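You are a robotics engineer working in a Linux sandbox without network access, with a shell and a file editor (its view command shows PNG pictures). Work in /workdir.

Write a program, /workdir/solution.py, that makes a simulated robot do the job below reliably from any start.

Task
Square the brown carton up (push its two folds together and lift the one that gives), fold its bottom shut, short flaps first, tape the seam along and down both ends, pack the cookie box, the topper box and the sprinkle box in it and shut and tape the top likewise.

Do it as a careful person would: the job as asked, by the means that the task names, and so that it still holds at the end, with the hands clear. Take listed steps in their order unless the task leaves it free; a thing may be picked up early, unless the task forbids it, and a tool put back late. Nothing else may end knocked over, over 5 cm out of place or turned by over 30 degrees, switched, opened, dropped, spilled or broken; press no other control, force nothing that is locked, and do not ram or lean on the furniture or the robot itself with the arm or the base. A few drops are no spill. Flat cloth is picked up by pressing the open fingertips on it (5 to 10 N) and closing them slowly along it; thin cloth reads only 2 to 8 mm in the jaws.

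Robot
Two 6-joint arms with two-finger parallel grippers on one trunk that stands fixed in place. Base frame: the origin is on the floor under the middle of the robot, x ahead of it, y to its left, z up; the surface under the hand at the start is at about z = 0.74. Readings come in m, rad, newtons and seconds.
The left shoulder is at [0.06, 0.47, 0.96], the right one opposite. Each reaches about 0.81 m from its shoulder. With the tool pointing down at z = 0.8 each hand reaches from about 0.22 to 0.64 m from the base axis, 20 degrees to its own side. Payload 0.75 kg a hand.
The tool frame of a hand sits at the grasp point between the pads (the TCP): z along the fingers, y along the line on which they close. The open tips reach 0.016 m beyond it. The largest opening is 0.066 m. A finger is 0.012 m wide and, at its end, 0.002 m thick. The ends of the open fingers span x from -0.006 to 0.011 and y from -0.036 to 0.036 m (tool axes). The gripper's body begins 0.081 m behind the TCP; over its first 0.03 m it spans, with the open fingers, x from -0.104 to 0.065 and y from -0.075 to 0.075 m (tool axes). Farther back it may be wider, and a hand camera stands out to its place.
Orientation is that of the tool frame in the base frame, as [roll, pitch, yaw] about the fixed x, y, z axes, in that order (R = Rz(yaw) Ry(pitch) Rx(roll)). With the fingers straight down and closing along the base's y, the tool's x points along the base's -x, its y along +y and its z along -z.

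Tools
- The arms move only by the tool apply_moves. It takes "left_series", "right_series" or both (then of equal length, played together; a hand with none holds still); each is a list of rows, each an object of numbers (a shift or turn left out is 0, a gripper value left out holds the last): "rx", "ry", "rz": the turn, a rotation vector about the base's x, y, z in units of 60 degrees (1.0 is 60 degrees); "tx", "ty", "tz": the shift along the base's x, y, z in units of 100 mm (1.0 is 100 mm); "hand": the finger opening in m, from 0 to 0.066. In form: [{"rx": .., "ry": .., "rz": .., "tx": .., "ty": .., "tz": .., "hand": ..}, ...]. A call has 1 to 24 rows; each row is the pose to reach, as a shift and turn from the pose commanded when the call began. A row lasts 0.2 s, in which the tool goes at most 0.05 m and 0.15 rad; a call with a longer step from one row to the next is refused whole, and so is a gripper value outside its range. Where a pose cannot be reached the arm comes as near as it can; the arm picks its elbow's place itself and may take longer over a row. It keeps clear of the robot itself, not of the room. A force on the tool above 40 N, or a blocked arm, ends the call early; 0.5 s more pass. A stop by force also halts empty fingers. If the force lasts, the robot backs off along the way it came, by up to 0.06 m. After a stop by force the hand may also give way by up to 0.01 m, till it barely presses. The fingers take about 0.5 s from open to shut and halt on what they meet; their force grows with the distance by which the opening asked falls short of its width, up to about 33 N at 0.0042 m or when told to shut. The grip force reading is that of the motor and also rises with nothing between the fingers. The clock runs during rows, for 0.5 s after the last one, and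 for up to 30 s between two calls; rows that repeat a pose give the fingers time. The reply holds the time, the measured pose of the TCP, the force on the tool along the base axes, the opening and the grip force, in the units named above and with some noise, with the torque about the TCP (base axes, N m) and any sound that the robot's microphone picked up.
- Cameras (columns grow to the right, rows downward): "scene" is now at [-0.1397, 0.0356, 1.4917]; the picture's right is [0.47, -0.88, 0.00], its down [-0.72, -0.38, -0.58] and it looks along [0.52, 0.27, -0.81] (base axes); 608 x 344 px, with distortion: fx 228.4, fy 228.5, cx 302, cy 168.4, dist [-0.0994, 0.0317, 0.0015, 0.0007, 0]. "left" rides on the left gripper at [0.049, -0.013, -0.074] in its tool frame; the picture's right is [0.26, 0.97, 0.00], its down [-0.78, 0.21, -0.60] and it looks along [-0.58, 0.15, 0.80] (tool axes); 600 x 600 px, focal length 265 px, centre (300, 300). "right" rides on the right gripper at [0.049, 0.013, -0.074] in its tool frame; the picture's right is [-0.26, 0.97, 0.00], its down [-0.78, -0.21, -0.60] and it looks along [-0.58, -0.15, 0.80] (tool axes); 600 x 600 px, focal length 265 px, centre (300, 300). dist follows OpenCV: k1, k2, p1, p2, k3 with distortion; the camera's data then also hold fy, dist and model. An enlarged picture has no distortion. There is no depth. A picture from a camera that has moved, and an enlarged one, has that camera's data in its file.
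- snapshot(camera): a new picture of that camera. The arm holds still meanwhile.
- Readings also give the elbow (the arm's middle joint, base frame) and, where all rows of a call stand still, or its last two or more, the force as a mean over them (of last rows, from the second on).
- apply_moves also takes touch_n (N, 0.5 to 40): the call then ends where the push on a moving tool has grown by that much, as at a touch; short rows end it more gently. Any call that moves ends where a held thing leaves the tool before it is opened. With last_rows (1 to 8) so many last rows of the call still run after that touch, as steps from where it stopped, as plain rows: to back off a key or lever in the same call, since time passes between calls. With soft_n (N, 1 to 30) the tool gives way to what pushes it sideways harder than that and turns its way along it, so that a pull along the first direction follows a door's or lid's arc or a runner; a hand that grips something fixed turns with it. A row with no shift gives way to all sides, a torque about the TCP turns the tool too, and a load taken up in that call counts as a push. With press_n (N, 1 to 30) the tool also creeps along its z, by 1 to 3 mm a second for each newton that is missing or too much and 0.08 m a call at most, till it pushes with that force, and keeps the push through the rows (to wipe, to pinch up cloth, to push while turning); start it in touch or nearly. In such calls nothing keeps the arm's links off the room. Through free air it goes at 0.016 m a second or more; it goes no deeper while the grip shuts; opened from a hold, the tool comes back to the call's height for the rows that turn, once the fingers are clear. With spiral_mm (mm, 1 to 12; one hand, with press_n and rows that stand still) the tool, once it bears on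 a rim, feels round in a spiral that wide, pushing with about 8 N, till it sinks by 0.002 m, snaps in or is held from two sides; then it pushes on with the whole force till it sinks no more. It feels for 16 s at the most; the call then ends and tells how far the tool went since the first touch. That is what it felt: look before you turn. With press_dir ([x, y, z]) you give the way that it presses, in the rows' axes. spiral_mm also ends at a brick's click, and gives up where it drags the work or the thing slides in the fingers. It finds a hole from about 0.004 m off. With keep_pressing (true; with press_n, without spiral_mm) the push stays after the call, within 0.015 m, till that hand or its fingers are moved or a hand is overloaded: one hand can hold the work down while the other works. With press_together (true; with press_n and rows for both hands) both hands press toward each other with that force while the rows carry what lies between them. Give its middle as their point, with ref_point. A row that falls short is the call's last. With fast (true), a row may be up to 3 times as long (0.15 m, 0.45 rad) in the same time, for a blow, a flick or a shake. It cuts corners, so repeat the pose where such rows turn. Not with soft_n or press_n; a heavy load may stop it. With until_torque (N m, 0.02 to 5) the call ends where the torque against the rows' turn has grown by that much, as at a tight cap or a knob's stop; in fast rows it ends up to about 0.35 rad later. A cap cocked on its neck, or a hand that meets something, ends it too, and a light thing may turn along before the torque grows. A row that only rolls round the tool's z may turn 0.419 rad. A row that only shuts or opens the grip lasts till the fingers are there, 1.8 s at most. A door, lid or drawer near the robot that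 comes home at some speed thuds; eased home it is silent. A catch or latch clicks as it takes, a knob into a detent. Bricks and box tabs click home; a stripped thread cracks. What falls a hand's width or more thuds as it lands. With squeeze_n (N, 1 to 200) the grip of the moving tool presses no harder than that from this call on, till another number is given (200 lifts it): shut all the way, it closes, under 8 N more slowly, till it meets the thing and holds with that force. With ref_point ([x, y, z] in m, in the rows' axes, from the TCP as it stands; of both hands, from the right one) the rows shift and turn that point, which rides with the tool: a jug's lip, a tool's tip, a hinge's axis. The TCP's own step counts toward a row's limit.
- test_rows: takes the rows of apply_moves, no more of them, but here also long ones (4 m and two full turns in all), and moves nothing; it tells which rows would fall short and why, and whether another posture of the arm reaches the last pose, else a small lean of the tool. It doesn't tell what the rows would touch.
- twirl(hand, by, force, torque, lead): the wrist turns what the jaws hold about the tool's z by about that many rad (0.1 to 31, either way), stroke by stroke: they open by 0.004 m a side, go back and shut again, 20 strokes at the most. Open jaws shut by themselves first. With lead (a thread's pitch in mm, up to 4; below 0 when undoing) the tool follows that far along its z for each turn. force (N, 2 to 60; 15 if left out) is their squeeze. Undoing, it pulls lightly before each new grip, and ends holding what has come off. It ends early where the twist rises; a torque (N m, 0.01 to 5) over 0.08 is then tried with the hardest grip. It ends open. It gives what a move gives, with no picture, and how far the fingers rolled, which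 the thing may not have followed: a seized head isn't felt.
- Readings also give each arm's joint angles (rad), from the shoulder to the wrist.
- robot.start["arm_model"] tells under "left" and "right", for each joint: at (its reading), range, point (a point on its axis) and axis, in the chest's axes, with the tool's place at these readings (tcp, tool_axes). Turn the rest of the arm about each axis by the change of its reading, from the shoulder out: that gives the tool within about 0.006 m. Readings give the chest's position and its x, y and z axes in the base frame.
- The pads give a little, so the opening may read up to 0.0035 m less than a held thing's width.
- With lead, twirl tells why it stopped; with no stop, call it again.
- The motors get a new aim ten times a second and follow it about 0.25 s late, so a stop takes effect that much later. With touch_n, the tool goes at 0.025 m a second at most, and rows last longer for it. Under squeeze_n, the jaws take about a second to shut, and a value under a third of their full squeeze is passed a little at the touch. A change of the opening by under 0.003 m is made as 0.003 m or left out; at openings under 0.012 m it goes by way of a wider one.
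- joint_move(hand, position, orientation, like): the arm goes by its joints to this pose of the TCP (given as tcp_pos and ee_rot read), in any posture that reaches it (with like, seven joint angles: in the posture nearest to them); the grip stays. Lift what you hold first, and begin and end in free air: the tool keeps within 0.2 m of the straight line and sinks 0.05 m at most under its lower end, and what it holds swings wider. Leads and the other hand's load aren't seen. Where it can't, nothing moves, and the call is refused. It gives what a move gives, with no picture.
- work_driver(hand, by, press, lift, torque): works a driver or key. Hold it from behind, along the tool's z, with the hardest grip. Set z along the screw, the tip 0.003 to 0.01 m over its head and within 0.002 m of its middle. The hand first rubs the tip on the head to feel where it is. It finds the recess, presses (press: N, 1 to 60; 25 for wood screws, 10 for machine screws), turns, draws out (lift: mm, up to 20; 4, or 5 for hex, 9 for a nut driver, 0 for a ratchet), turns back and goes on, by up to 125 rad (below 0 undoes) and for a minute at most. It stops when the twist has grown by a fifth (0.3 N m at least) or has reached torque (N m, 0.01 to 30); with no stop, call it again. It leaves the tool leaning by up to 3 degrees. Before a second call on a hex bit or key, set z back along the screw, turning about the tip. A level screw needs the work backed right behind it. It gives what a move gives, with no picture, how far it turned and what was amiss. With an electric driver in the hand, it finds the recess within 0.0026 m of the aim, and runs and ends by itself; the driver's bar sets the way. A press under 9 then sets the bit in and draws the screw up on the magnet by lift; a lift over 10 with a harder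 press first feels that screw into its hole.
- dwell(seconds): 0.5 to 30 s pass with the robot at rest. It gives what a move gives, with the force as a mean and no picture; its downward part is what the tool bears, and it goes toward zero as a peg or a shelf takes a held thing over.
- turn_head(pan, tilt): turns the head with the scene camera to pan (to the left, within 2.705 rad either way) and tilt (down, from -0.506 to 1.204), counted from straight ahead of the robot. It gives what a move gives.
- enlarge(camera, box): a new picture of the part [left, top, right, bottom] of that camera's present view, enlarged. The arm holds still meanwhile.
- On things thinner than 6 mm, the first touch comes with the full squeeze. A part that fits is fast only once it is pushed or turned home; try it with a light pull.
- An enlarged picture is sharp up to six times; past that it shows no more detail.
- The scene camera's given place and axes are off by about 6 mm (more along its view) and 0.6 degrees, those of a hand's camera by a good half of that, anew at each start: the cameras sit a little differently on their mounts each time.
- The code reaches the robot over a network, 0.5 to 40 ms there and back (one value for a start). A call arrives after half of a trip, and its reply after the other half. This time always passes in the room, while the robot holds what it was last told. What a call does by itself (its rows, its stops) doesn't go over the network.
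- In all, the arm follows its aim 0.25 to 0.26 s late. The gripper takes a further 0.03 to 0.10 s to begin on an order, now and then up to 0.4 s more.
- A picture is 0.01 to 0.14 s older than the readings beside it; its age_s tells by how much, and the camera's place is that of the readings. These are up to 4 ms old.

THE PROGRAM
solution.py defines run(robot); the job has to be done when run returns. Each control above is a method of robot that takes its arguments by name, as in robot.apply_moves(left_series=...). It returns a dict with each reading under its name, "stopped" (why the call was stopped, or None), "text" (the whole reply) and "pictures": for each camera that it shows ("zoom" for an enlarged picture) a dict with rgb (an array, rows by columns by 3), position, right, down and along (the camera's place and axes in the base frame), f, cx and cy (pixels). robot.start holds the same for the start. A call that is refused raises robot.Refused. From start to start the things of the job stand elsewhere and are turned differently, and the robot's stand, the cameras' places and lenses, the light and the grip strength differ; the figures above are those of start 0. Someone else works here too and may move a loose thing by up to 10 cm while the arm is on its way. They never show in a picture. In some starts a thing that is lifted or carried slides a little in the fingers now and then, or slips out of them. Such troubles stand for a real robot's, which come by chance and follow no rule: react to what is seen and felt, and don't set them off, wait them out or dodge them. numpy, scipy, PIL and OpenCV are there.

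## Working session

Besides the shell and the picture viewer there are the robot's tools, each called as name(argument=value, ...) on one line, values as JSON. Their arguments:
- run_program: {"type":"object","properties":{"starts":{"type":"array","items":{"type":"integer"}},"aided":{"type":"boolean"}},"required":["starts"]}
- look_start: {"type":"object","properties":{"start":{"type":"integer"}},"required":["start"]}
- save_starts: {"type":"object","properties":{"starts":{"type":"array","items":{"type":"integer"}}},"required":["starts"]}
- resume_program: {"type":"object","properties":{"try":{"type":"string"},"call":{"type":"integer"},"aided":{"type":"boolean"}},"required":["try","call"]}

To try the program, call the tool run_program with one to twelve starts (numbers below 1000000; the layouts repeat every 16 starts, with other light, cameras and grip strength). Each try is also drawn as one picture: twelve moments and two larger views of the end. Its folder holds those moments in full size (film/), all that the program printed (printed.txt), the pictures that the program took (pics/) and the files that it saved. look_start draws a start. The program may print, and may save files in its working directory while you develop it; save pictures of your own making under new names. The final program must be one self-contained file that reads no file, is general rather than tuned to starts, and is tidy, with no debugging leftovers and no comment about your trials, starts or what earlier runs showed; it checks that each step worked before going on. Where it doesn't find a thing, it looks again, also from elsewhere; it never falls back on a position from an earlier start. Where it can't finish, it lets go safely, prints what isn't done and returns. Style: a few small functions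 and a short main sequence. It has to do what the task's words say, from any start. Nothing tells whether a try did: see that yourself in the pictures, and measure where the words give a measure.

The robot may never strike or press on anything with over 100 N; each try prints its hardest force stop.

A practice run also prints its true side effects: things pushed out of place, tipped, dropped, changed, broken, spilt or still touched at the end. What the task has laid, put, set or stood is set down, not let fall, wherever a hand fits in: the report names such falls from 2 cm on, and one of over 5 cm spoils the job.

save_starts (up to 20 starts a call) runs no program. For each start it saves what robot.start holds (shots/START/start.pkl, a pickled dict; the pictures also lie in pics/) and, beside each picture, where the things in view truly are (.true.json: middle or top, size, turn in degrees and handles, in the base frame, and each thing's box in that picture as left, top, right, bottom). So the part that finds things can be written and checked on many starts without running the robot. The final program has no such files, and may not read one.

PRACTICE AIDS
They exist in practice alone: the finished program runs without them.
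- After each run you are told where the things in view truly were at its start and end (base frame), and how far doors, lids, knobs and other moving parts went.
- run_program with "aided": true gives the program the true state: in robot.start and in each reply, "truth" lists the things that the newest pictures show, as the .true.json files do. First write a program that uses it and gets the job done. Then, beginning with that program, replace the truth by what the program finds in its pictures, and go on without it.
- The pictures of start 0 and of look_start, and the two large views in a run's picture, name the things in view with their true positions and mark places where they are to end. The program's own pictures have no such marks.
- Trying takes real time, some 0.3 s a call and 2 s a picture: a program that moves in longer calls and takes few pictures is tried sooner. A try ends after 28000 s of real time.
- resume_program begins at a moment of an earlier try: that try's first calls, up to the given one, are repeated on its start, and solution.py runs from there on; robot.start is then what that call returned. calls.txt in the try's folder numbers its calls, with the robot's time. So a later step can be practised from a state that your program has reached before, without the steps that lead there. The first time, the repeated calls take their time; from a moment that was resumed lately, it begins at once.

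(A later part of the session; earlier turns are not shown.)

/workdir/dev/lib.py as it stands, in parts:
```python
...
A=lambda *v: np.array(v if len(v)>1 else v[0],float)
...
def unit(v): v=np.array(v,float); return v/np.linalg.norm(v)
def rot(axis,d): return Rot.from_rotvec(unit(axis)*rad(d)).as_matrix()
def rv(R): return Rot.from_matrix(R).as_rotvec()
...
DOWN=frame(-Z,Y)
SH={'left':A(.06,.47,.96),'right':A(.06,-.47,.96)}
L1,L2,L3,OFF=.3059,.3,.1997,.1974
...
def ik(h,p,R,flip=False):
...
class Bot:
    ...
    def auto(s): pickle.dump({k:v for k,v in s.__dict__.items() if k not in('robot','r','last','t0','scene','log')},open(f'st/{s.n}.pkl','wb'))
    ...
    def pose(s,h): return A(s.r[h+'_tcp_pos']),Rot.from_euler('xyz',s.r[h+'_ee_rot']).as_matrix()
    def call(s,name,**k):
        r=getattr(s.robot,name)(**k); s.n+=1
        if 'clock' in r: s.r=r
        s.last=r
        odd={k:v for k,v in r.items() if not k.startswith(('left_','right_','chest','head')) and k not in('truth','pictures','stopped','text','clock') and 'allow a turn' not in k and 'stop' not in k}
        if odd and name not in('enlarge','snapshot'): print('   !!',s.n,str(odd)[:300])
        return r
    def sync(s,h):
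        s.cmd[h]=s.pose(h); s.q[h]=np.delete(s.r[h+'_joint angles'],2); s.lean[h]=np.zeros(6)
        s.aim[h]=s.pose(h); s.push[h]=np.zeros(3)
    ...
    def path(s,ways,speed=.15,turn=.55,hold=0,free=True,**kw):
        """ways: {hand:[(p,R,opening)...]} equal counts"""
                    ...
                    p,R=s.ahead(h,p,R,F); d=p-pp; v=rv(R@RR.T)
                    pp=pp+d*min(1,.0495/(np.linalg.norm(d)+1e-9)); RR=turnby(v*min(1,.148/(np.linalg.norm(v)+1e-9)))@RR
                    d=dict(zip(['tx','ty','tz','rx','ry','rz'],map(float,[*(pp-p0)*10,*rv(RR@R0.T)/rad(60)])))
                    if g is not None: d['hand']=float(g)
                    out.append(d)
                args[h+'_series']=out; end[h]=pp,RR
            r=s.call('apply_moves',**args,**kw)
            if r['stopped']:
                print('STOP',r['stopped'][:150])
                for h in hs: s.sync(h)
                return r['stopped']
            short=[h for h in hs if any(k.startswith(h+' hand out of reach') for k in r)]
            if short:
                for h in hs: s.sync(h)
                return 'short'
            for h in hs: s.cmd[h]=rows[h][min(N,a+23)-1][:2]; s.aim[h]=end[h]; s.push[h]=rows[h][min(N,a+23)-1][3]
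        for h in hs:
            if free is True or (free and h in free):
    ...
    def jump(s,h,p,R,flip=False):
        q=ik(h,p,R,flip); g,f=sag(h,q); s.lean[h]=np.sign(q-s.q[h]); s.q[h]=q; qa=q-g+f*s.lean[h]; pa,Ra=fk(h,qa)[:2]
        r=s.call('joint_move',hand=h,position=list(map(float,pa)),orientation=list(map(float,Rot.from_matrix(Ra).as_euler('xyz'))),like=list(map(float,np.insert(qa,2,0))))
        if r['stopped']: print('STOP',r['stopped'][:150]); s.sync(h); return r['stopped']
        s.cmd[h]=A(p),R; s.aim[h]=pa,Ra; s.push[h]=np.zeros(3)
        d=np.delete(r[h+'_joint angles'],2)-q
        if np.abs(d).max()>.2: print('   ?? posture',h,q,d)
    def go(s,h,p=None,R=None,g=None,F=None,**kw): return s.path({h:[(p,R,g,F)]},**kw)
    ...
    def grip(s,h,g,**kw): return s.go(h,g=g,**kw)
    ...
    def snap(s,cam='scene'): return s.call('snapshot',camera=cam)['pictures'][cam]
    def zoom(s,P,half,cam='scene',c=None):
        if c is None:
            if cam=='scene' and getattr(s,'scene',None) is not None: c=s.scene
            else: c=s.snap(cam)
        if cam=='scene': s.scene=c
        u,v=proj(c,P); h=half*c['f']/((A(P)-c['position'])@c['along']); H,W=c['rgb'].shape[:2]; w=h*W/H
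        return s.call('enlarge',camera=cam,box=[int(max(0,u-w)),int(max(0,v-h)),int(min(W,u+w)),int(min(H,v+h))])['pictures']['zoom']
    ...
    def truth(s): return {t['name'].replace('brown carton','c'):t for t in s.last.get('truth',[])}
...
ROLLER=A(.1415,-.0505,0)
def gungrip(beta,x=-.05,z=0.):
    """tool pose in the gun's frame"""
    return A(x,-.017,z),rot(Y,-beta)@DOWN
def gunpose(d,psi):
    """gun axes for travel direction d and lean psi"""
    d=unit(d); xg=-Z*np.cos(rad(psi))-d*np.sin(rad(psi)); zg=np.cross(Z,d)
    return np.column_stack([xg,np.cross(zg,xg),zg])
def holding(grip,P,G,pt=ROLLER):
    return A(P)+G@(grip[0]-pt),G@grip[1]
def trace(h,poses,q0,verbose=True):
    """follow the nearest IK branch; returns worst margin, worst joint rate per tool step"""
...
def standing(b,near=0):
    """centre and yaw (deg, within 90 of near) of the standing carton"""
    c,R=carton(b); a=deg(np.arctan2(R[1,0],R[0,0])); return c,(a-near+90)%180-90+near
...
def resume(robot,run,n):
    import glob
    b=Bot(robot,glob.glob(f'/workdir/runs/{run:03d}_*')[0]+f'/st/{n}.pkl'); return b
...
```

View /workdir/runs/030_start11/film.png

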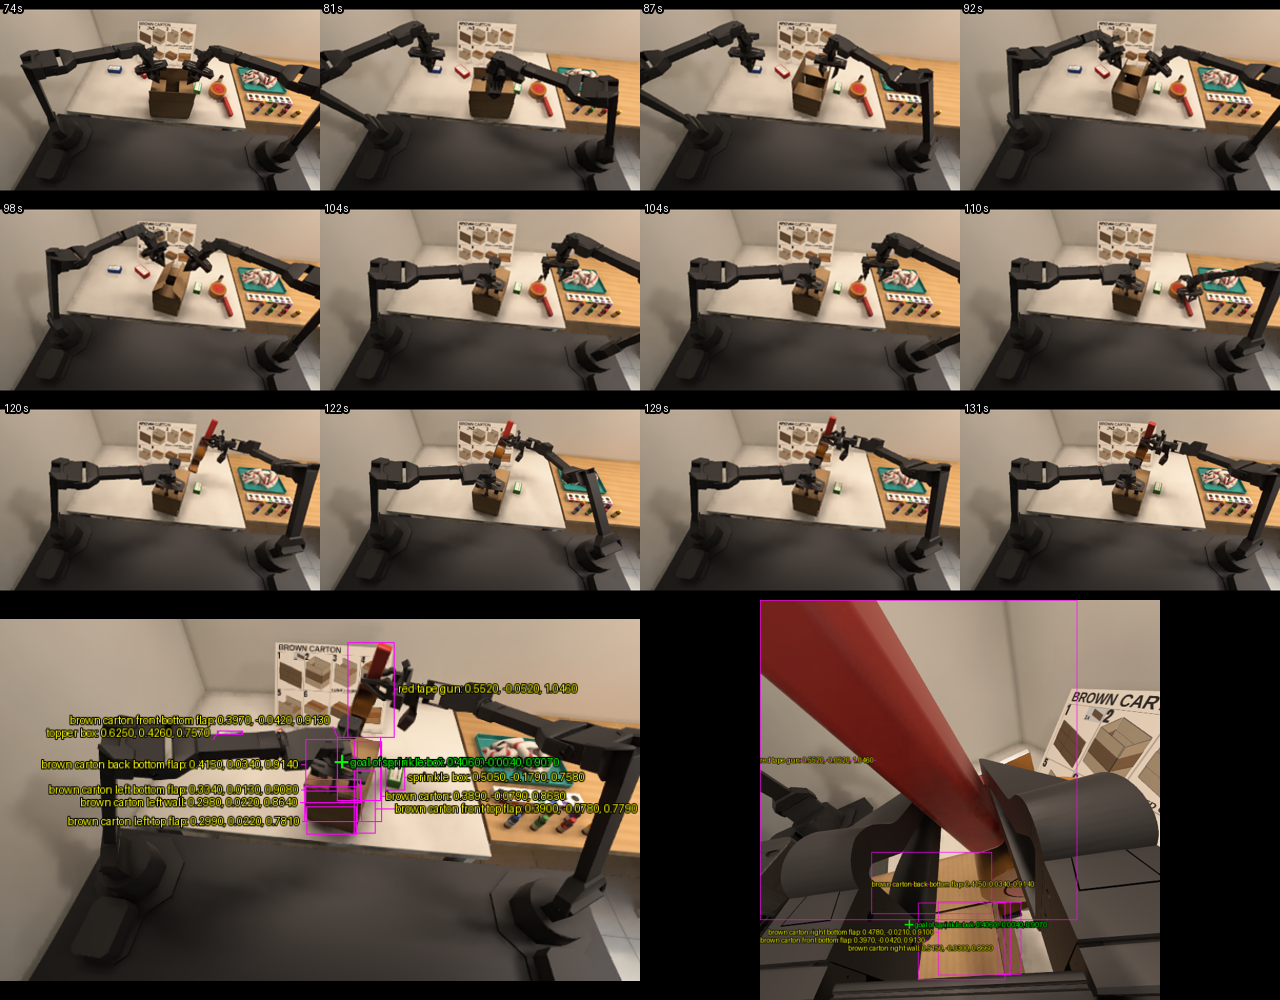

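```bash
cd /workdir; python - <<'E'
import cv2,numpy as np,glob
fs=sorted(glob.glob('runs/030_start11/pics/1*_right.png'))[-5:]
o=[cv2.resize(cv2.imread(f)[380:580,250:450],None,fx=2.4,fy=2.4,interpolation=cv2.INTER_CUBIC) for f in fs]
o.append(o[0]*0)
cv2.imwrite('v/a.png',np.vstack([np.hstack(o[:3]),np.hstack(o[3:])]))
E
```

```text
(no output)
```

View /workdir/v/a.png

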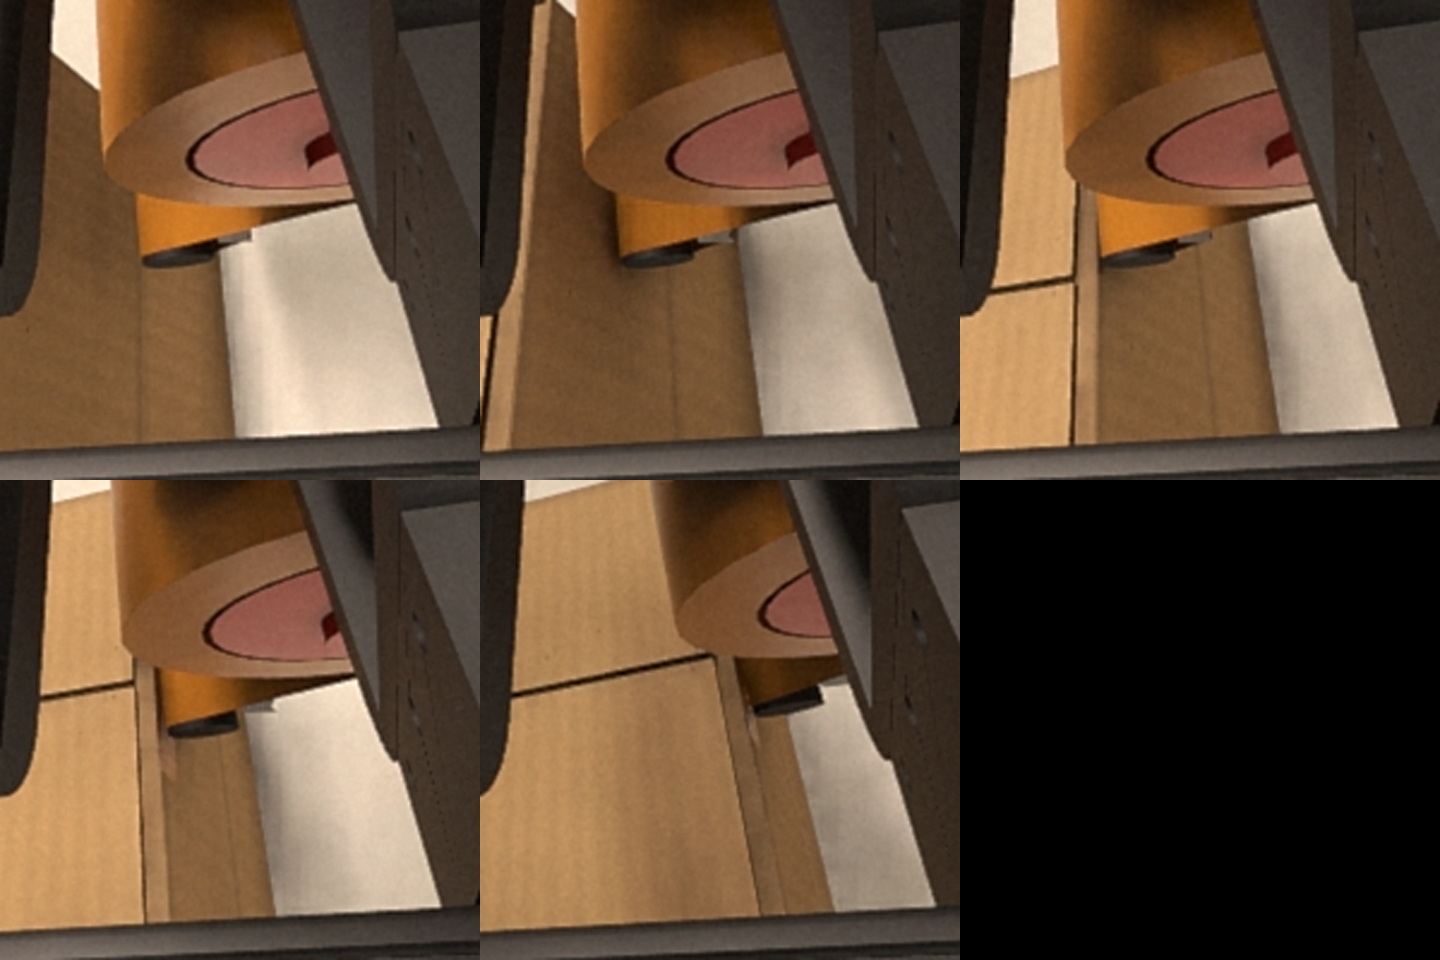

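```bash
cd /workdir
cat >> dev/lib.py <<'E'
def true_gun(b):
    t=b.truth()['red tape gun']; p,R=b.pose('right'); c=A(t['centre']); v=c-A(t['handles'][0])
    G=Rot.align_vectors([unit(v),R[:,1]],[unit([.0934,.017,0]),Y],weights=[1,1])[0].as_matrix()
    return c,G
def true_grip(b):
    c,G=true_gun(b); p,R=b.pose('right'); return G.T@(p-c),G.T@R
E
cat > solution.py <<'E'
import sys; sys.path.insert(0,'/workdir/dev')
from lib import *
def run(robot):
    b=resume(robot,30,104); b.n=106; h='right'
    c,a=standing(b); Q=rot(Z,a); d=-Q@X; l=Q@Y
    def look(tag,cam=False):
        b.auto(); cg,G=true_gun(b); r=cg+G@ROLLER-standing(b)[0]
        print(b.n,tag,'roller s,l,z',np.round(A(r@d,r@l,r[2])*1000,1),'tilt %.0f'%deg(np.arccos(G[2,2])),'Tq %.2f'%(A(b.r['right_wrist_torque'])@l),b.r['right_grip_width'],b.r['right_ft_force'],b.r.get('heard'))
        if cam: b.call('enlarge',camera='right',box=[250,380,450,580])
    g=true_grip(b); print(g[0],deg(rv(g[1]@DOWN.T)))
    P=lambda s,z,psi,F=(0,0,0): holding(g,c+d*s+Z*z,gunpose(d,psi))+(None,A(F)+2.5*Z)
    b.go(h,*P(-.14,-.005,-15)); b.go(h); look('before',1)
    b.path({h:[P(-.1255,-.005,-15),P(-.1255,-.005,-15,d*2)]},speed=.03,free=False); look('on wall')
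    for z,F in((.005,2),(.015,3),(.025,4),(.035,5),(.045,5)):
        b.path({h:[P(-.1255,z,-15,d*F)]},speed=.03,free=False); look('up %d'%F,z>.02)
    b.path({h:[P(-.125,.057,-15,d*4),P(-.118,.064,-12,d*3),P(-.105,.064,-10,d*2)]},speed=.03,free=False); look('corner',1)
    for s,F in((-.09,2),(-.075,4),(-.06,6),(-.04,8)):
        b.path({h:[P(s,.062,-5,d*2-Z*F)]},speed=.04,free=False); look('top %d'%F,F>5)
E
```

```text
(no output)
```

resume_program(try="030_start11", call=106, aided=true)

```text
start 11: the program ran to its end; ended at 138 s after 20 calls; force stops 1, the hardest at 40 N; side effects: order carton back bottom is still touched; order carton front bottom is still touched; tape gun is still touched; picture: runs/031_start11/film.png
truly, at the start (base frame, m): cookie box middle [0.619, 0.215, 0.759], turned -132.0 degrees; brown carton inside top [0.381, 0.14, 0.818], turned -90.0 degrees; topper box middle [0.625, 0.426, 0.757], turned 88.0 degrees; sprinkle box middle [0.505, -0.179, 0.758], turned 169.0 degrees; brown carton back bottom flap middle [0.337, -0.01, 0.751], turned to 0.0 degrees (shut 90.0, open 0.0); brown carton back wall middle [0.423, -0.01, 0.751], turned to 178.0 degrees (shut 90.0, open 0.0); brown carton front bottom flap middle [0.337, 0.14, 0.742], turned to 0.0 degrees (shut 90.0, open 0.0); brown carton left bottom flap middle [0.341, 0.175, 0.748], turned to 0.0 degrees (shut 90.0, open 0.0); brown carton back top flap middle [0.509, -0.01, 0.751], turned to 0.0 degrees (shut 90.0, open 0.0); brown carton left wall middle [0.423, 0.175, 0.748], turned to 2.0 degrees (shut 90.0, open 0.0); brown carton front top flap middle [0.509, 0.14, 0.742], turned to 0.0 degrees (shut 90.0, open 0.0); brown carton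 left top flap middle [0.505, 0.175, 0.748], turned to 0.0 degrees (shut 90.0, open 0.0); red tape gun middle [0.452, -0.321, 0.769], turned 10.0 degrees
truly, at the end (base frame, m): brown carton middle [0.39, -0.08, 0.864], turned -13.0 degrees; cookie box middle [0.619, 0.215, 0.759], turned -132.0 degrees; brown carton inside top [0.408, -0.005, 0.906], turned -13.0 degrees; topper box middle [0.625, 0.426, 0.757], turned 88.0 degrees; sprinkle box middle [0.505, -0.179, 0.758], turned 169.0 degrees; brown carton left bottom flap middle [0.336, 0.012, 0.909], turned to 89.3 degrees (shut 90.0, open 0.0); red tape gun middle [0.508, -0.024, 1.071], turned 176.0 degrees; brown carton left wall middle [0.299, 0.021, 0.864], turned to 89.8 degrees (shut 90.0, open 0.0); brown carton front bottom flap middle [0.399, -0.043, 0.916], turned to 83.6 degrees (shut 90.0, open 0.0); brown carton back bottom flap middle [0.417, 0.032, 0.917], turned to 83.3 degrees (shut 90.0, open 0.0); brown carton back wall middle [0.426, 0.069, 0.864], turned to 90.2 degrees (shut 90.0, open 0.0); brown carton right bottom flap middle [0.48, -0.022, 0.909], turned to 89.3 degrees (shut 90.0, open 0.0); brown carton left top flap middle [0.299, 0.021, 0.782], turned to 0.0 degrees (shut 90.0, open 0.0); brown carton front top flap middle [0.39, -0.079, 0.778], turned to 1.4 degrees (shut 90.0, open 0.0); brown carton right wall middle [0.517, -0.031, 0.864], turned to 89.8 degrees (shut 90.0, open 0.0); carton leaflet middle [0.827, 0.065, 0.873], turned -90.0 degrees
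truly, parts that move: brown carton back bottom flap turns from 90 (shut) to 0 (open) degrees: 0 at the start, 0 to 89 on the way, 83.3 at the end; brown carton back wall turns from 90 (shut) to 0 (open) degrees: 178 at the start, 90.1 to 178 on the way, 90.2 at the end; brown carton front bottom flap turns from 90 (shut) to 0 (open) degrees: 0 at the start, 0 to 90.3 on the way, 83.6 at the end; brown carton left bottom flap turns from 90 (shut) to 0 (open) degrees: 0 at the start, 0 to 90 on the way, 89.3 at the end; brown carton back top flap turns from 90 (shut) to 0 (open) degrees: 0 at the start, 0 to 1.1 on the way, 1.1 at the end; brown carton left wall turns from 90 (shut) to 0 (open) degrees: 2 at the start, 2 to 89.8 on the way, 89.8 at the end; brown carton front top flap turns from 90 (shut) to 0 (open) degrees: 0 at the start, 0 to 1.4 on the way, 1.4 at the end; brown carton left top flap turns from 90 (shut) to 0 (open) degrees: 0 at the start, 0 to 0 on the way, 0 at the end
[-0.0444 -0.019  -0.007 ] [  0.0431 -11.4287   0.4309]
108 before roller s,l,z [-135.9   -7.4  -17.1] tilt 88 Tq -0.00 0.0216 [12.7, 6.2, -10.5] None
STOP stopped in row 4 (right hand): the force on the tool passed its limit at 40 N (the readings are from after the stop); the commanded pose is now the me
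110 on wall roller s,l,z [-128.5  -15.2  -48.5] tilt 86 Tq -0.03 0.0216 [-8.4, -4.4, -3.5] None
111 up 2 roller s,l,z [-127.4    3.7   17. ] tilt 90 Tq -0.11 0.0216 [5.3, 1.4, -7.2] None
112 up 3 roller s,l,z [-128.    12.5   45.1] tilt 92 Tq -0.10 0.0216 [-2.6, -1.9, -6.6] None
113 up 4 roller s,l,z [-121.5   12.3   53.6] tilt 91 Tq -0.03 0.0216 [-2.5, -0.6, -6.3] None
115 up 5 roller s,l,z [-114.6   15.4   69.7] tilt 92 Tq -0.02 0.0216 [-5.4, -3.0, -5.8] None
117 up 5 roller s,l,z [-113.8   15.1   80.5] tilt 92 Tq -0.00 0.0216 [-5.6, -3.8, -6.5] None
119 corner roller s,l,z [-105.8    9.4   79.2] tilt 91 Tq 0.08 0.0216 [11.4, 6.5, -2.6] None
121 top 2 roller s,l,z [-89.2   8.6  71.7] tilt 91 Tq 0.04 0.0216 [8.7, 5.4, -3.0] None
122 top 4 roller s,l,z [-74.1   6.4  69.6] tilt 90 Tq 0.09 0.0216 [9.6, 5.2, -3.0] None
123 top 6 roller s,l,z [-60.3   5.1  69.5] tilt 90 Tq 0.17 0.0216 [8.0, 4.9, -2.1] None
125 top 8 roller s,l,z [-41.4   3.8  69.3] tilt 90 Tq 0.19 0.0216 [8.3, 4.6, 0.3] None
```

```bash
cd /workdir; N=7 dev/m 4 0.55 'zoom'
```

```text
(no output)
```

View /workdir/v/a.png

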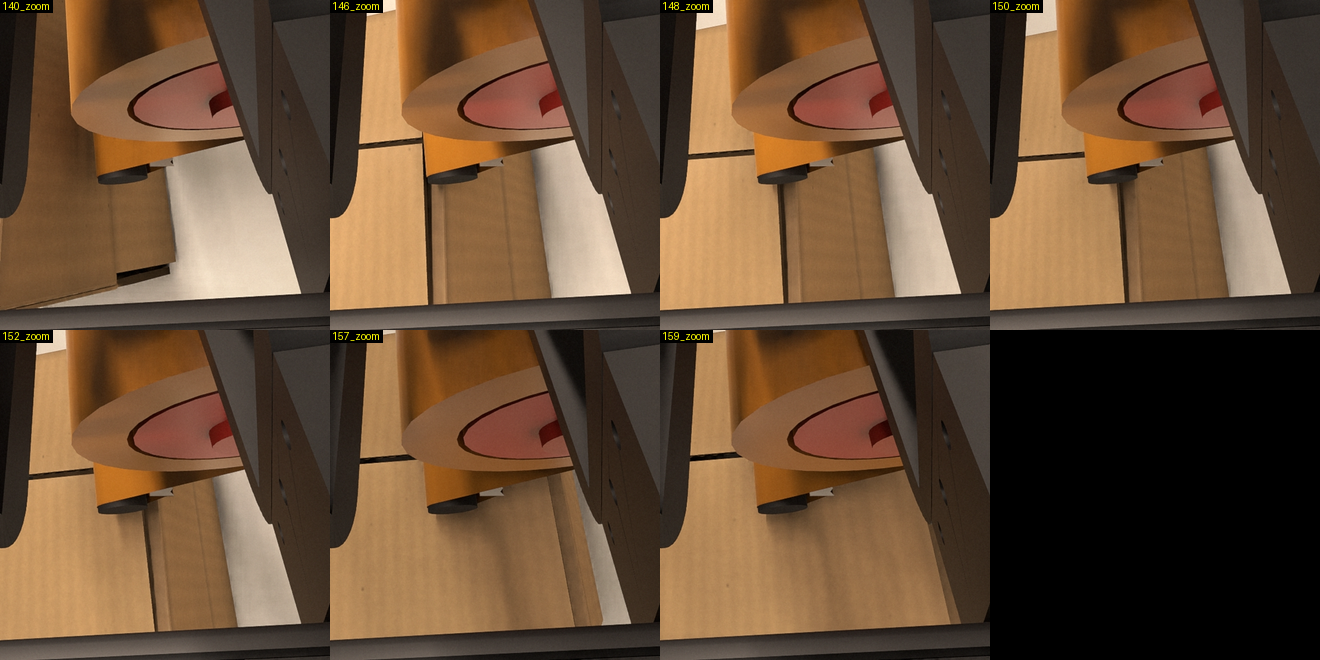

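```bash
cd /workdir
cat > dev/t1.py <<'E'
import sys; sys.path.insert(0,'/workdir/dev')
from lib import *
RZ=rot(Z,180)
for cx,cy,a in((.408,-.005,-13),(.39,-.02,-13),(.39,-.02,-25),(.40,0,-25),(.40,0,-35),(.38,0,-20)):
  o=[]
  for cz in(.864,.788):
   for beta in (0,15,30):
    c=A(cx,cy,cz); d=rot(Z,a)@-X
    g=gungrip(beta,-.04,-.009); g=g[0],g[1]@RZ
    P=lambda s,z,psi: holding(g,c+d*s+Z*z,gunpose(d,psi))
    ps=[P(-.14,.0,-10),P(-.125,.065,-10),P(-.1,.064,0),P(.0,.064,0),P(.11,.064,35),P(.126,.05,60),P(.126,0,65)]
    q0=ik('right',*ps[0],1)
    dist=max(np.linalg.norm(p-R[:,2]*L3-SH['right']) for p,R in ps)
    if q0 is None: o.append('  far %.2f   '%dist); continue
    w,r,q=trace('right',ps,q0,False); o.append('%.2f %.2f %.2f'%(w,r,dist))
  print(cx,cy,a,' | '.join(o))
c=A(.39,-.02,.864); d=rot(Z,-25)@-X;g=gungrip(10,-.04,-.009); g=g[0],g[1]@RZ
ps=[P(-.14,.0,-10),P(-.125,.065,-10),P(-.1,.064,0),P(.0,.064,0),P(.11,.064,35),P(.126,.05,60),P(.126,0,65)]
trace('right',ps,ik('right',*ps[0],1))
for roll in(8,-8):
    G0=rot(Z,10)@rot(X,roll); print(roll,ik('right',*holding(g,A(.452,-.321,.769),G0,0*X),1))
E
python dev/t1.py
```

```text
0.408 -0.005 -13 0.37 0.07 0.56 | 0.35 0.25 0.59 |   far 0.62    | 0.26 0.07 0.56 | 0.29 0.11 0.57 | -2.17 1.28 0.60
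0.39 -0.02 -13 0.46 0.08 0.54 | 0.47 0.25 0.57 | -2.01 0.19 0.60 | 0.34 0.07 0.53 | 0.38 0.11 0.55 | -2.14 1.50 0.58
0.39 -0.02 -25 0.66 0.08 0.49 | 0.69 0.41 0.51 | -1.75 0.13 0.55 | 0.51 0.06 0.47 | 0.53 0.13 0.49 | -1.85 0.40 0.52
0.4 0 -25 0.60 0.08 0.50 | 0.63 0.51 0.53 | -1.74 0.12 0.57 | 0.47 0.06 0.49 | 0.49 0.14 0.51 | -1.84 0.31 0.54
0.4 0 -35 0.54 0.08 0.47 | 0.49 0.93 0.51 | -1.57 0.10 0.55 | 0.37 0.06 0.48 | 0.33 0.15 0.51 | -1.64 0.24 0.55
0.38 0 -20 0.58 0.08 0.51 | 0.61 0.38 0.54 | -1.81 0.13 0.57 | 0.45 0.06 0.50 | 0.51 0.13 0.51 | -1.92 0.44 0.55
   [ 0.579 -0.098  1.037] [ 0.41  0.53  1.43 -1.39 -0.76  1.35] wrist [ 0.5  -0.28  1.07] 0.69 0.00
   [ 0.566 -0.092  1.102] [ 0.43  0.43  1.38 -1.56 -0.72  1.58] wrist [ 0.49 -0.27  1.14] 0.69 0.04
   [ 0.515 -0.068  1.11 ] [ 0.54  0.3   1.56 -1.46 -0.59  1.32] wrist [ 0.43 -0.25  1.14] 0.69 0.05
   [ 0.424 -0.026  1.11 ] [ 0.76  0.15  1.77 -1.17 -0.4   1.08] wrist [ 0.34 -0.2   1.14] 0.69 0.05
   [0.225 0.067 1.096] [ 1.4   0.14  1.86  0.95 -0.45 -1.46] wrist [ 0.12 -0.1   1.12] 0.69 0.17
   [0.152 0.101 1.034] [ 1.62  0.35  1.83  0.99 -0.78 -1.82] wrist [ 0.04 -0.06  1.05] 0.69 0.17
   [0.143 0.105 0.971] [ 1.64  0.5   1.84  0.89 -0.91 -1.73] wrist [ 0.03 -0.06  0.99] 0.69 0.17
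8 [ 0.28    0.4333  2.1507 -2.8225 -0.3857 -0.1681]
-8 [ 0.4296  0.4373  2.1134  2.7543 -0.4861  0.5769]
```

```bash
cd /workdir; python - <<'E'
s=open('dev/lib.py').read()
s=s.replace("""                print('STOP',r['stopped'][:150])
                for h in hs: s.sync(h)""","""                print('STOP',r['stopped'][:150])
                for h in SH: s.sync(h)""")
s+='''
RZ=rot(Z,180)
GRIP=(A(-.04,-.017,-.009),DOWN@RZ)
def rearing(P0,yaw,steps=((0,7),(12,15),(25,35),(35,65))):
    """tool poses that stand the gun up on its nose, which stays on the table"""
    out=[]; foot=A(P0)+rot(Z,yaw)@(ROLLER-.029*Z)
    for pitch,roll in steps:
        G=rot(Z,yaw)@rot(Y,pitch)@rot(X,roll); low=.012*np.hypot(G[2,0],G[2,1])
        out.append(holding(GRIP,foot+Z*(low-.002),G,ROLLER-.029*Z))
    return out
'''
open('dev/lib.py','w').write(s)
E
cat > dev/t1.py <<'E'
import sys; sys.path.insert(0,'/workdir/dev')
from lib import *
for P0,yaw in (((.452,-.321,.769),10),((.412,-.208,.769),0),((.396,-.309,.769),25),((.532,-.335,.769),8),((.445,-.319,.769),0)):
    c=A(.408,-.005,.864); d=rot(Z,-13)@-X
    P=lambda s,z,psi: holding(GRIP,c+d*s+Z*z,gunpose(d,psi))
    ps=rearing(P0,yaw); p,R=P(-.14,.06,-10)
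    ps+=[(ps[-1][0]+.1*Z,ps[-1][1]),(p+A(-.05,-.15,0),R),(p,R)]
    trace('right',ps,ik('right',*ps[0],1),yaw in(10,25)); print(trace('right',ps,ik('right',*ps[0],1),0))
E
python dev/t1.py
```

```text
   [ 0.416 -0.347  0.763] [ 0.27  0.47  2.01 -2.94 -0.65 -0.07] wrist [ 0.42 -0.37  0.96] 0.11 0.00
   [ 0.426 -0.349  0.807] [ 0.18  0.5   1.79 -2.84 -1.07 -0.14] wrist [ 0.47 -0.39  1.  ] 0.11 0.05
   [ 0.45  -0.356  0.855] [ 0.03  0.63  1.51 -2.6  -1.53 -0.18] wrist [ 0.54 -0.46  1.  ] 0.11 0.05
   [ 0.476 -0.372  0.885] [-0.14  0.79  1.39 -2.21 -1.79 -0.14] wrist [ 0.56 -0.54  0.95] 0.04 0.05
   [ 0.476 -0.372  0.985] [-0.14  0.62  1.34 -2.15 -1.92  0.05] wrist [ 0.56 -0.54  1.05] -0.09 0.05
   [ 0.559 -0.192  1.097] [ 0.18  0.44  1.5  -1.42 -1.19  1.34] wrist [ 0.51 -0.39  1.1 ] -0.09 0.05
   [ 0.609 -0.042  1.097] [ 0.43  0.8   0.87 -1.5  -0.91  1.62] wrist [ 0.56 -0.24  1.1 ] -0.09 0.07
(np.float64(-0.08795819984695386), np.float64(0.06673703621718419), array([ 0.4331,  0.8005,  0.8668, -1.4962, -0.9144,  1.6235]))
(np.float64(0.08811513739292254), np.float64(0.06673703621718419), array([ 0.4331,  0.8005,  0.8668, -1.4962, -0.9144,  1.6235]))
   [ 0.368 -0.344  0.763] [ 0.32  0.4   2.17 -2.93 -0.6  -0.3 ] wrist [ 0.38 -0.37  0.96] 0.13 0.00
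   [ 0.378 -0.343  0.807] [ 0.25  0.42  1.94 -2.89 -1.05 -0.31] wrist [ 0.44 -0.37  1.  ] 0.13 0.06
   [ 0.403 -0.344  0.855] [ 0.11  0.58  1.62 -2.69 -1.55 -0.33] wrist [ 0.51 -0.42  1.  ] 0.13 0.06
   [ 0.433 -0.352  0.885] [-0.05  0.77  1.43 -2.34 -1.88 -0.25] wrist [ 0.55 -0.5   0.95] -0.05 0.06
   [ 0.433 -0.352  0.985] [-0.05  0.6   1.38 -2.27 -2.04 -0.06] wrist [ 0.55 -0.5   1.05] -0.20 0.06
   [ 0.559 -0.192  1.097] [ 0.18  0.44  1.5  -1.42 -1.19  1.34] wrist [ 0.51 -0.39  1.1 ] -0.20 0.06
   [ 0.609 -0.042  1.097] [ 0.43  0.8   0.87 -1.5  -0.91  1.62] wrist [ 0.56 -0.24  1.1 ] -0.20 0.07
(np.float64(-0.2027416711087302), np.float64(0.06673703621718419), array([ 0.4331,  0.8005,  0.8668, -1.4962, -0.9144,  1.6235]))
(np.float64(-0.20602943485643643), np.float64(0.06673703621718419), array([ 0.4331,  0.8005,  0.8668, -1.4962, -0.9144,  1.6235]))
(np.float64(0.06919929288947668), np.float64(0.06673703621718419), array([ 0.4331,  0.8005,  0.8668, -1.4962, -0.9144,  1.6235]))
```

```bash
cd /workdir; python - <<'E'
s=open('dev/lib.py').read()
s=s.replace("steps=((0,7),(12,15),(25,35),(35,65))","steps=((0,7,0),(12,15,.15),(24,35,.5),(32,65,1))").replace("for pitch,roll in steps:\n        G=rot(Z,yaw)@","for pitch,roll,k in steps:\n        G=rot(Z,yaw+k*(-15-yaw))@")
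open('dev/lib.py','w').write(s)
E
sed -i 's/ps+=\[(ps\[-1\]\[0\]+.1\*Z,ps\[-1\]\[1\]),/ps+=[/; s/yaw in(10,25)/yaw==25/' dev/t1.py; python dev/t1.py | cut -c1-110
cat > solution.py <<'E'
import sys; sys.path.insert(0,'/workdir/dev')
from lib import *
def run(robot):
    b=resume(robot,29,92); b.n=93; h='right'
    c,a=standing(b); Q=rot(Z,a); d=-Q@X; l=Q@Y
    def look(tag,cam=False):
        b.auto(); cg,G=true_gun(b); r=cg+G@ROLLER-standing(b)[0]; g=true_grip(b)
        print(b.n,tag,'roller s,l,z',np.round(A(r@d,r@l,r[2])*1000,1),'beta %.0f'%-deg(rv(g[1]@GRIP[1].T))[1],'Tq %.2f'%(A(b.r['right_wrist_torque'])@l),b.r['right_grip_width'],b.r['right_ft_force'],b.r.get('heard'))
        if cam: b.snap('left')
    b.go('left',F=-Z*13,free=False)
    W=rearing(A(.452,-.321,.769),10); p,R=W[0]
    b.go(h,g=.04); b.jump(h,p+.12*Z,R,True); b.go(h,p+.04*Z); b.go(h); b.go(h,p); b.go(h)
    b.grip(h,0,hold=2); look('held')
    b.path({h:[w+(None,1.5*Z) for w in W[1:]]},free=False); look('reared'); b.snap()
    P=lambda s,z,psi,F=(0,0,0): holding(g,c+d*s+Z*z,gunpose(d,psi))+(None,A(F)+2.5*Z)
    g=GRIP; p,R,_,F=P(-.14,.04,-10)
    b.path({h:[(p+A(-.03,-.15,0),R,None,F),P(-.14,.04,-8)]}); look('hanging',1); b.snap(); b.snap('right')
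    g=true_grip(b); print(g[0],deg(rv(g[1]@GRIP[1].T)))
    b.go(h,*P(-.135,-.005,-8)); b.go(h); look('before')
    b.path({h:[P(-.1255,-.005,-8),P(-.1255,-.005,-8,d*2)]},speed=.03,free=False); look('on wall')
    for z,F in((.005,2),(.015,3),(.025,4),(.035,4),(.045,4)):
        b.path({h:[P(-.1255,z,-8,d*F)]},speed=.03,free=False); look('up %d'%F)
    b.path({h:[P(-.125,.057,-8,d*4),P(-.118,.064,-8,d*3),P(-.105,.064,-8,d*2)]},speed=.03,free=False); look('corner',1)
    for s,F in((-.09,2),(-.075,4),(-.06,6),(-.04,8)):
        b.path({h:[P(s,.062,-5,d*1-Z*F)]},speed=.04,free=False); look('top %d'%F,F>7)
    b.zoom(c+.06*Z,.17)
E
```

```text
(np.float64(0.1130909291678126), np.float64(0.06673703621718419), array([ 0.4331,  0.8005,  0.8668, -1.4962, -
(np.float64(0.08811513739292254), np.float64(0.06673703621718419), array([ 0.4331,  0.8005,  0.8668, -1.4962, 
   [ 0.368 -0.344  0.763] [ 0.32  0.4   2.17 -2.93 -0.6  -0.3 ] wrist [ 0.38 -0.37  0.96] 0.13 0.00
   [ 0.374 -0.325  0.807] [ 0.29  0.41  1.96 -2.84 -1.01 -0.21] wrist [ 0.43 -0.36  1.  ] 0.13 0.05
   [ 0.393 -0.292  0.852] [ 0.17  0.47  1.82 -2.47 -1.29 -0.13] wrist [ 0.47 -0.4   1.  ] 0.13 0.05
   [ 0.416 -0.264  0.878] [ 0.05  0.47  2.1  -1.72 -1.23 -0.35] wrist [ 0.41 -0.45  0.95] 0.13 0.05
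   [ 0.559 -0.192  1.097] [ 0.18  0.44  1.5  -1.42 -1.19  1.34] wrist [ 0.51 -0.39  1.1 ] 0.13 0.05
   [ 0.609 -0.042  1.097] [ 0.43  0.8   0.87 -1.5  -0.91  1.62] wrist [ 0.56 -0.24  1.1 ] 0.13 0.07
(np.float64(0.12791337817586612), np.float64(0.06673703621718419), array([ 0.4331,  0.8005,  0.8668, -1.4962, 
(np.float64(0.07894990113396849), np.float64(0.06673703621718419), array([ 0.4331,  0.8005,  0.8668, -1.4962, 
(np.float64(0.11893987680789353), np.float64(0.06673703621718419), array([ 0.4331,  0.8005,  0.8668, -1.4962, 
```

resume_program(try="029_start11", call=93, aided=true)

```text
start 11: the program ran to its end; ended at 135 s after 31 calls; force stops 0; side effects: order carton back bottom is still touched; order carton front bottom is still touched; tape gun is still touched; picture: runs/032_start11/film.png
truly, at the start (base frame, m): cookie box middle [0.619, 0.215, 0.759], turned -132.0 degrees; brown carton inside top [0.381, 0.14, 0.818], turned -90.0 degrees; topper box middle [0.625, 0.426, 0.757], turned 88.0 degrees; sprinkle box middle [0.505, -0.179, 0.758], turned 169.0 degrees; brown carton back bottom flap middle [0.337, -0.01, 0.751], turned to 0.0 degrees (shut 90.0, open 0.0); brown carton back wall middle [0.423, -0.01, 0.751], turned to 178.0 degrees (shut 90.0, open 0.0); brown carton front bottom flap middle [0.337, 0.14, 0.742], turned to 0.0 degrees (shut 90.0, open 0.0); brown carton left bottom flap middle [0.341, 0.175, 0.748], turned to 0.0 degrees (shut 90.0, open 0.0); brown carton back top flap middle [0.509, -0.01, 0.751], turned to 0.0 degrees (shut 90.0, open 0.0); brown carton left wall middle [0.423, 0.175, 0.748], turned to 2.0 degrees (shut 90.0, open 0.0); brown carton front top flap middle [0.509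, 0.14, 0.742], turned to 0.0 degrees (shut 90.0, open 0.0); brown carton left top flap middle [0.505, 0.175, 0.748], turned to 0.0 degrees (shut 90.0, open 0.0); red tape gun middle [0.452, -0.321, 0.769], turned 10.0 degrees
truly, at the end (base frame, m): brown carton middle [0.39, -0.079, 0.864], turned -13.0 degrees; cookie box middle [0.619, 0.215, 0.759], turned -132.0 degrees; brown carton inside top [0.408, -0.004, 0.906], turned -13.0 degrees; topper box middle [0.625, 0.426, 0.757], turned 88.0 degrees; sprinkle box middle [0.505, -0.179, 0.758], turned 169.0 degrees; brown carton left bottom flap middle [0.336, 0.013, 0.908], turned to 90.0 degrees (shut 90.0, open 0.0); red tape gun middle [0.621, -0.063, 1.022], turned 85.0 degrees; brown carton left wall middle [0.299, 0.022, 0.864], turned to 89.8 degrees (shut 90.0, open 0.0); brown carton front bottom flap middle [0.399, -0.042, 0.912], turned to 90.3 degrees (shut 90.0, open 0.0); brown carton back bottom flap middle [0.417, 0.033, 0.913], turned to 88.8 degrees (shut 90.0, open 0.0); brown carton back wall middle [0.426, 0.07, 0.864], turned to 90.2 degrees (shut 90.0, open 0.0); brown carton left top flap middle [0.299, 0.022, 0.781], turned to 0.0 degrees (shut 90.0, open 0.0); brown carton right bottom flap middle [0.48, -0.021, 0.908], turned to 90.0 degrees (shut 90.0, open 0.0); brown carton front top flap middle [0.39, -0.079, 0.778], turned to 0.8 degrees (shut 90.0, open 0.0); brown carton back top flap middle [0.426, 0.07, 0.778], turned to 0.9 degrees (shut 90.0, open 0.0); brown carton right wall middle [0.517, -0.03, 0.864], turned to 89.8 degrees (shut 90.0, open 0.0)
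truly, parts that move: brown carton back bottom flap turns from 90 (shut) to 0 (open) degrees: 0 at the start, 0 to 89 on the way, 88.8 at the end; brown carton back wall turns from 90 (shut) to 0 (open) degrees: 178 at the start, 90.1 to 178 on the way, 90.2 at the end; brown carton front bottom flap turns from 90 (shut) to 0 (open) degrees: 0 at the start, 0 to 90.3 on the way, 90.3 at the end; brown carton left bottom flap turns from 90 (shut) to 0 (open) degrees: 0 at the start, 0 to 90 on the way, 90 at the end; brown carton back top flap turns from 90 (shut) to 0 (open) degrees: 0 at the start, 0 to 0.9 on the way, 0.9 at the end; brown carton left wall turns from 90 (shut) to 0 (open) degrees: 2 at the start, 2 to 89.8 on the way, 89.8 at the end; brown carton front top flap turns from 90 (shut) to 0 (open) degrees: 0 at the start, 0 to 1 on the way, 0.8 at the end; brown carton left top flap turns from 90 (shut) to 0 (open) degrees: 0 at the start, 0 to 0 on the way, 0 at the end
 as far as the arm can': 'row 1 (row 1: the arm is stretched; short by 0.001 m and 0.105 rad)'}
112 up 3 roller s,l,z [-217.   -66.6   20. ] beta -16 Tq -0.02 0.0219 [-4.4, -5.5, -3.6] None
   ?? out of reach right [ 0.622  -0.0561  1.0571]
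   !! 113 {'right hand out of reach, approached as far as the arm can': 'row 1 (row 1: the arm is stretched; short by 0.001 m and 0.105 rad)'}
113 up 4 roller s,l,z [-217.   -66.6   20. ] beta -16 Tq -0.08 0.0219 [-4.5, -6.2, -3.9] None
   ?? out of reach right [ 0.622  -0.056   1.0579]
   !! 114 {'right hand out of reach, approached as far as the arm can': 'row 1 (row 1: the arm is stretched; short by 0.001 m and 0.105 rad)'}
114 up 4 roller s,l,z [-217.   -66.6   19.9] beta -16 Tq -0.06 0.0219 [-3.0, -5.5, -4.4] None
   ?? out of reach right [ 0.6219 -0.0559  1.0586]
   !! 115 {'right hand out of reach, approached as far as the arm can': 'row 1 (row 1: the arm is stretched; short by 0.002 m and 0.105 rad)'}
115 up 4 roller s,l,z [-217.   -66.6   19.9] beta -16 Tq -0.08 0.0219 [-3.5, -6.2, -4.4] None
   ?? out of reach right [ 0.6219 -0.0558  1.0594]
   !! 116 {'right hand out of reach, approached as far as the arm can': 'row 1 (row 1: the arm is stretched; short by 0.003 m and 0.105 rad)'}
116 corner roller s,l,z [-217.   -66.5   19.9] beta -16 Tq -0.04 0.0219 [-3.8, -5.5, -3.9] None
   ?? out of reach right [ 0.6191 -0.0551  1.0601]
   !! 118 {'right hand out of reach, approached as far as the arm can': 'row 1 (row 1: the arm is stretched; short by 0.004 m and 0.105 rad)'}
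118 top 2 roller s,l,z [-218.4  -66.4   19.8] beta -16 Tq -0.06 0.0219 [-4.5, -5.2, -4.2] None
   ?? out of reach right [ 0.618  -0.0548  1.0601]
   !! 119 {'right hand out of reach, approached as far as the arm can': 'row 1 (row 1: the arm is stretched; short by 0.005 m and 0.105 rad)'}
119 top 4 roller s,l,z [-218.4  -66.3   19.8] beta -16 Tq -0.04 0.0219 [-3.1, -5.2, -3.2] None
   ?? out of reach right [ 0.617  -0.0545  1.0601]
   !! 120 {'right hand out of reach, approached as far as the arm can': 'row 1 (row 1: the arm is stretched; short by 0.005 m and 0.105 rad)'}
120 top 6 roller s,l,z [-218.4  -66.3   19.8] beta -16 Tq -0.02 0.0219 [-2.6, -5.0, -3.2] None
   ?? out of reach right [ 0.6156 -0.0542  1.0601]
   !! 121 {'right hand out of reach, approached as far as the arm can': 'row 1 (row 1: the arm is stretched; short by 0.006 m and 0.105 rad)'}
121 top 8 roller s,l,z [-218.3  -66.3   19.8] beta -16 Tq -0.03 0.0219 [-3.6, -4.6, -3.5] None
```

```bash
cd /workdir; N=8 dev/m 4 0.62 'zoom|left|right|scene'
```

```text
(no output)
```

View /workdir/v/a.png

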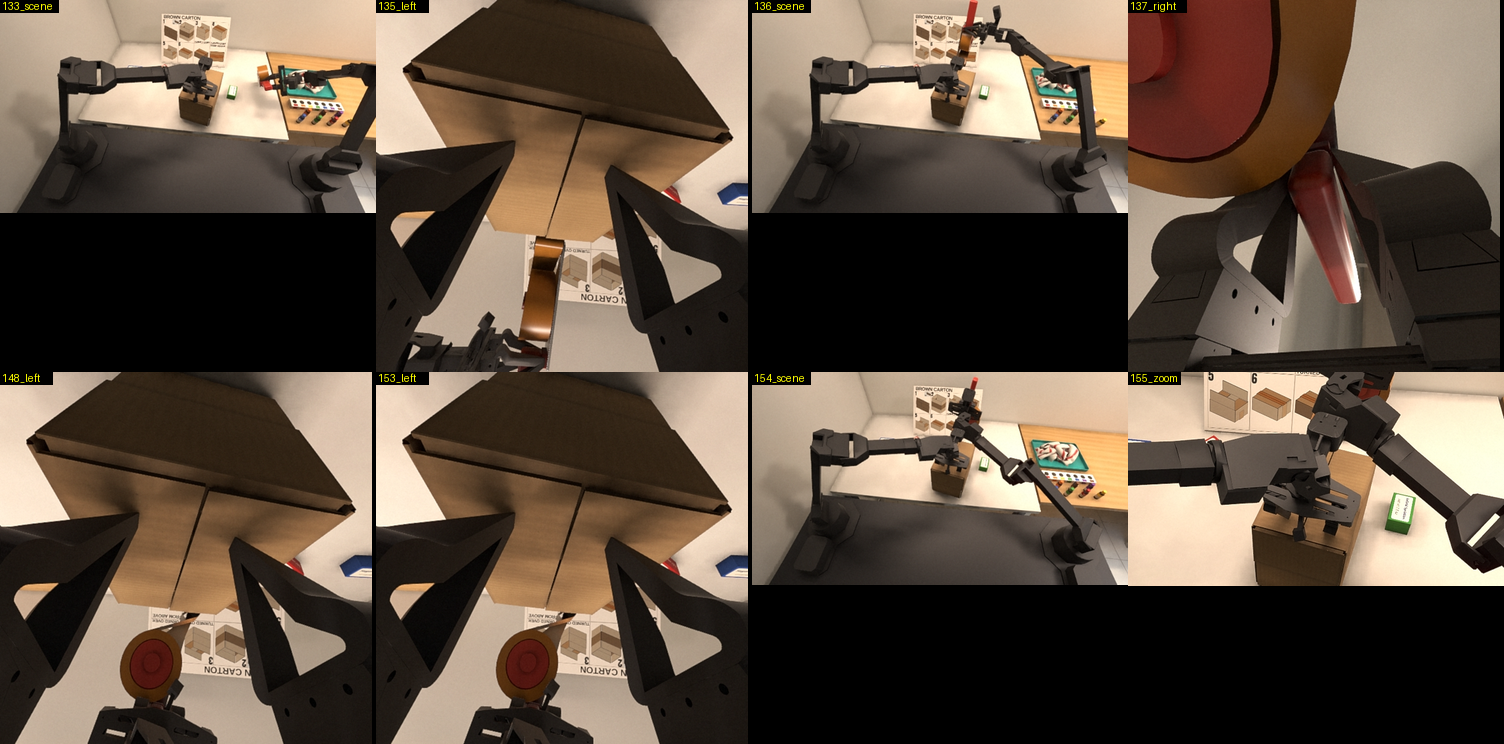

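```bash
cd /workdir; sed -i 's/\[unit(v),R\[:,1\]\]/[unit(v),-R[:,1]]/' dev/lib.py; head -4 runs/032_start11/printed.txt | cut -c1-150; ls runs/032_start11/st
python - <<'E'
s=open('solution.py').read()
a=s.index("    b.go('left',F=-Z*13"); e=s.index("    P=lambda")
s=s[:a]+s[e:]
a=s.index("    g=GRIP; p,R"); e=s.index("    g=true_grip(b); print")
s=s[:a]+s[e:]
s=s.replace("resume(robot,29,92); b.n=93","resume(robot,32,104); b.n=105")
open('solution.py','w').write(s)
E
grep -n "snapshot" runs/032_start11/calls.txt | tail -7
```

```text
101 held roller s,l,z [-211.  -176.6  -88.8] beta -17 Tq -0.19 0.0228 [-2.9, 0.0, 3.1] None
102 reared roller s,l,z [-333.  -254.5   -6. ] beta -16 Tq -0.14 0.0219 [1.0, -0.2, 1.4] None
104 hanging roller s,l,z [-280.2   10.6   36.7] beta -16 Tq 0.01 0.0219 [-9.7, -3.7, -4.4] None
[-0.0395  0.0255  0.0046] [179.0755  16.0472  -3.1428]
101.pkl
102.pkl
104.pkl
109.pkl
110.pkl
111.pkl
112.pkl
113.pkl
114.pkl
115.pkl
116.pkl
118.pkl
119.pkl
120.pkl
121.pkl
103:103 118.2 s snapshot
105:105 122.4 s snapshot
106:106 122.4 s snapshot
107:107 122.4 s snapshot
117:117 132.0 s snapshot
122:122 135.0 s snapshot
123:123 135.0 s snapshot
```

```bash
cd /workdir; sed -i 's/b.n=105/b.n=107/' solution.py
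```

```text
(no output)
```

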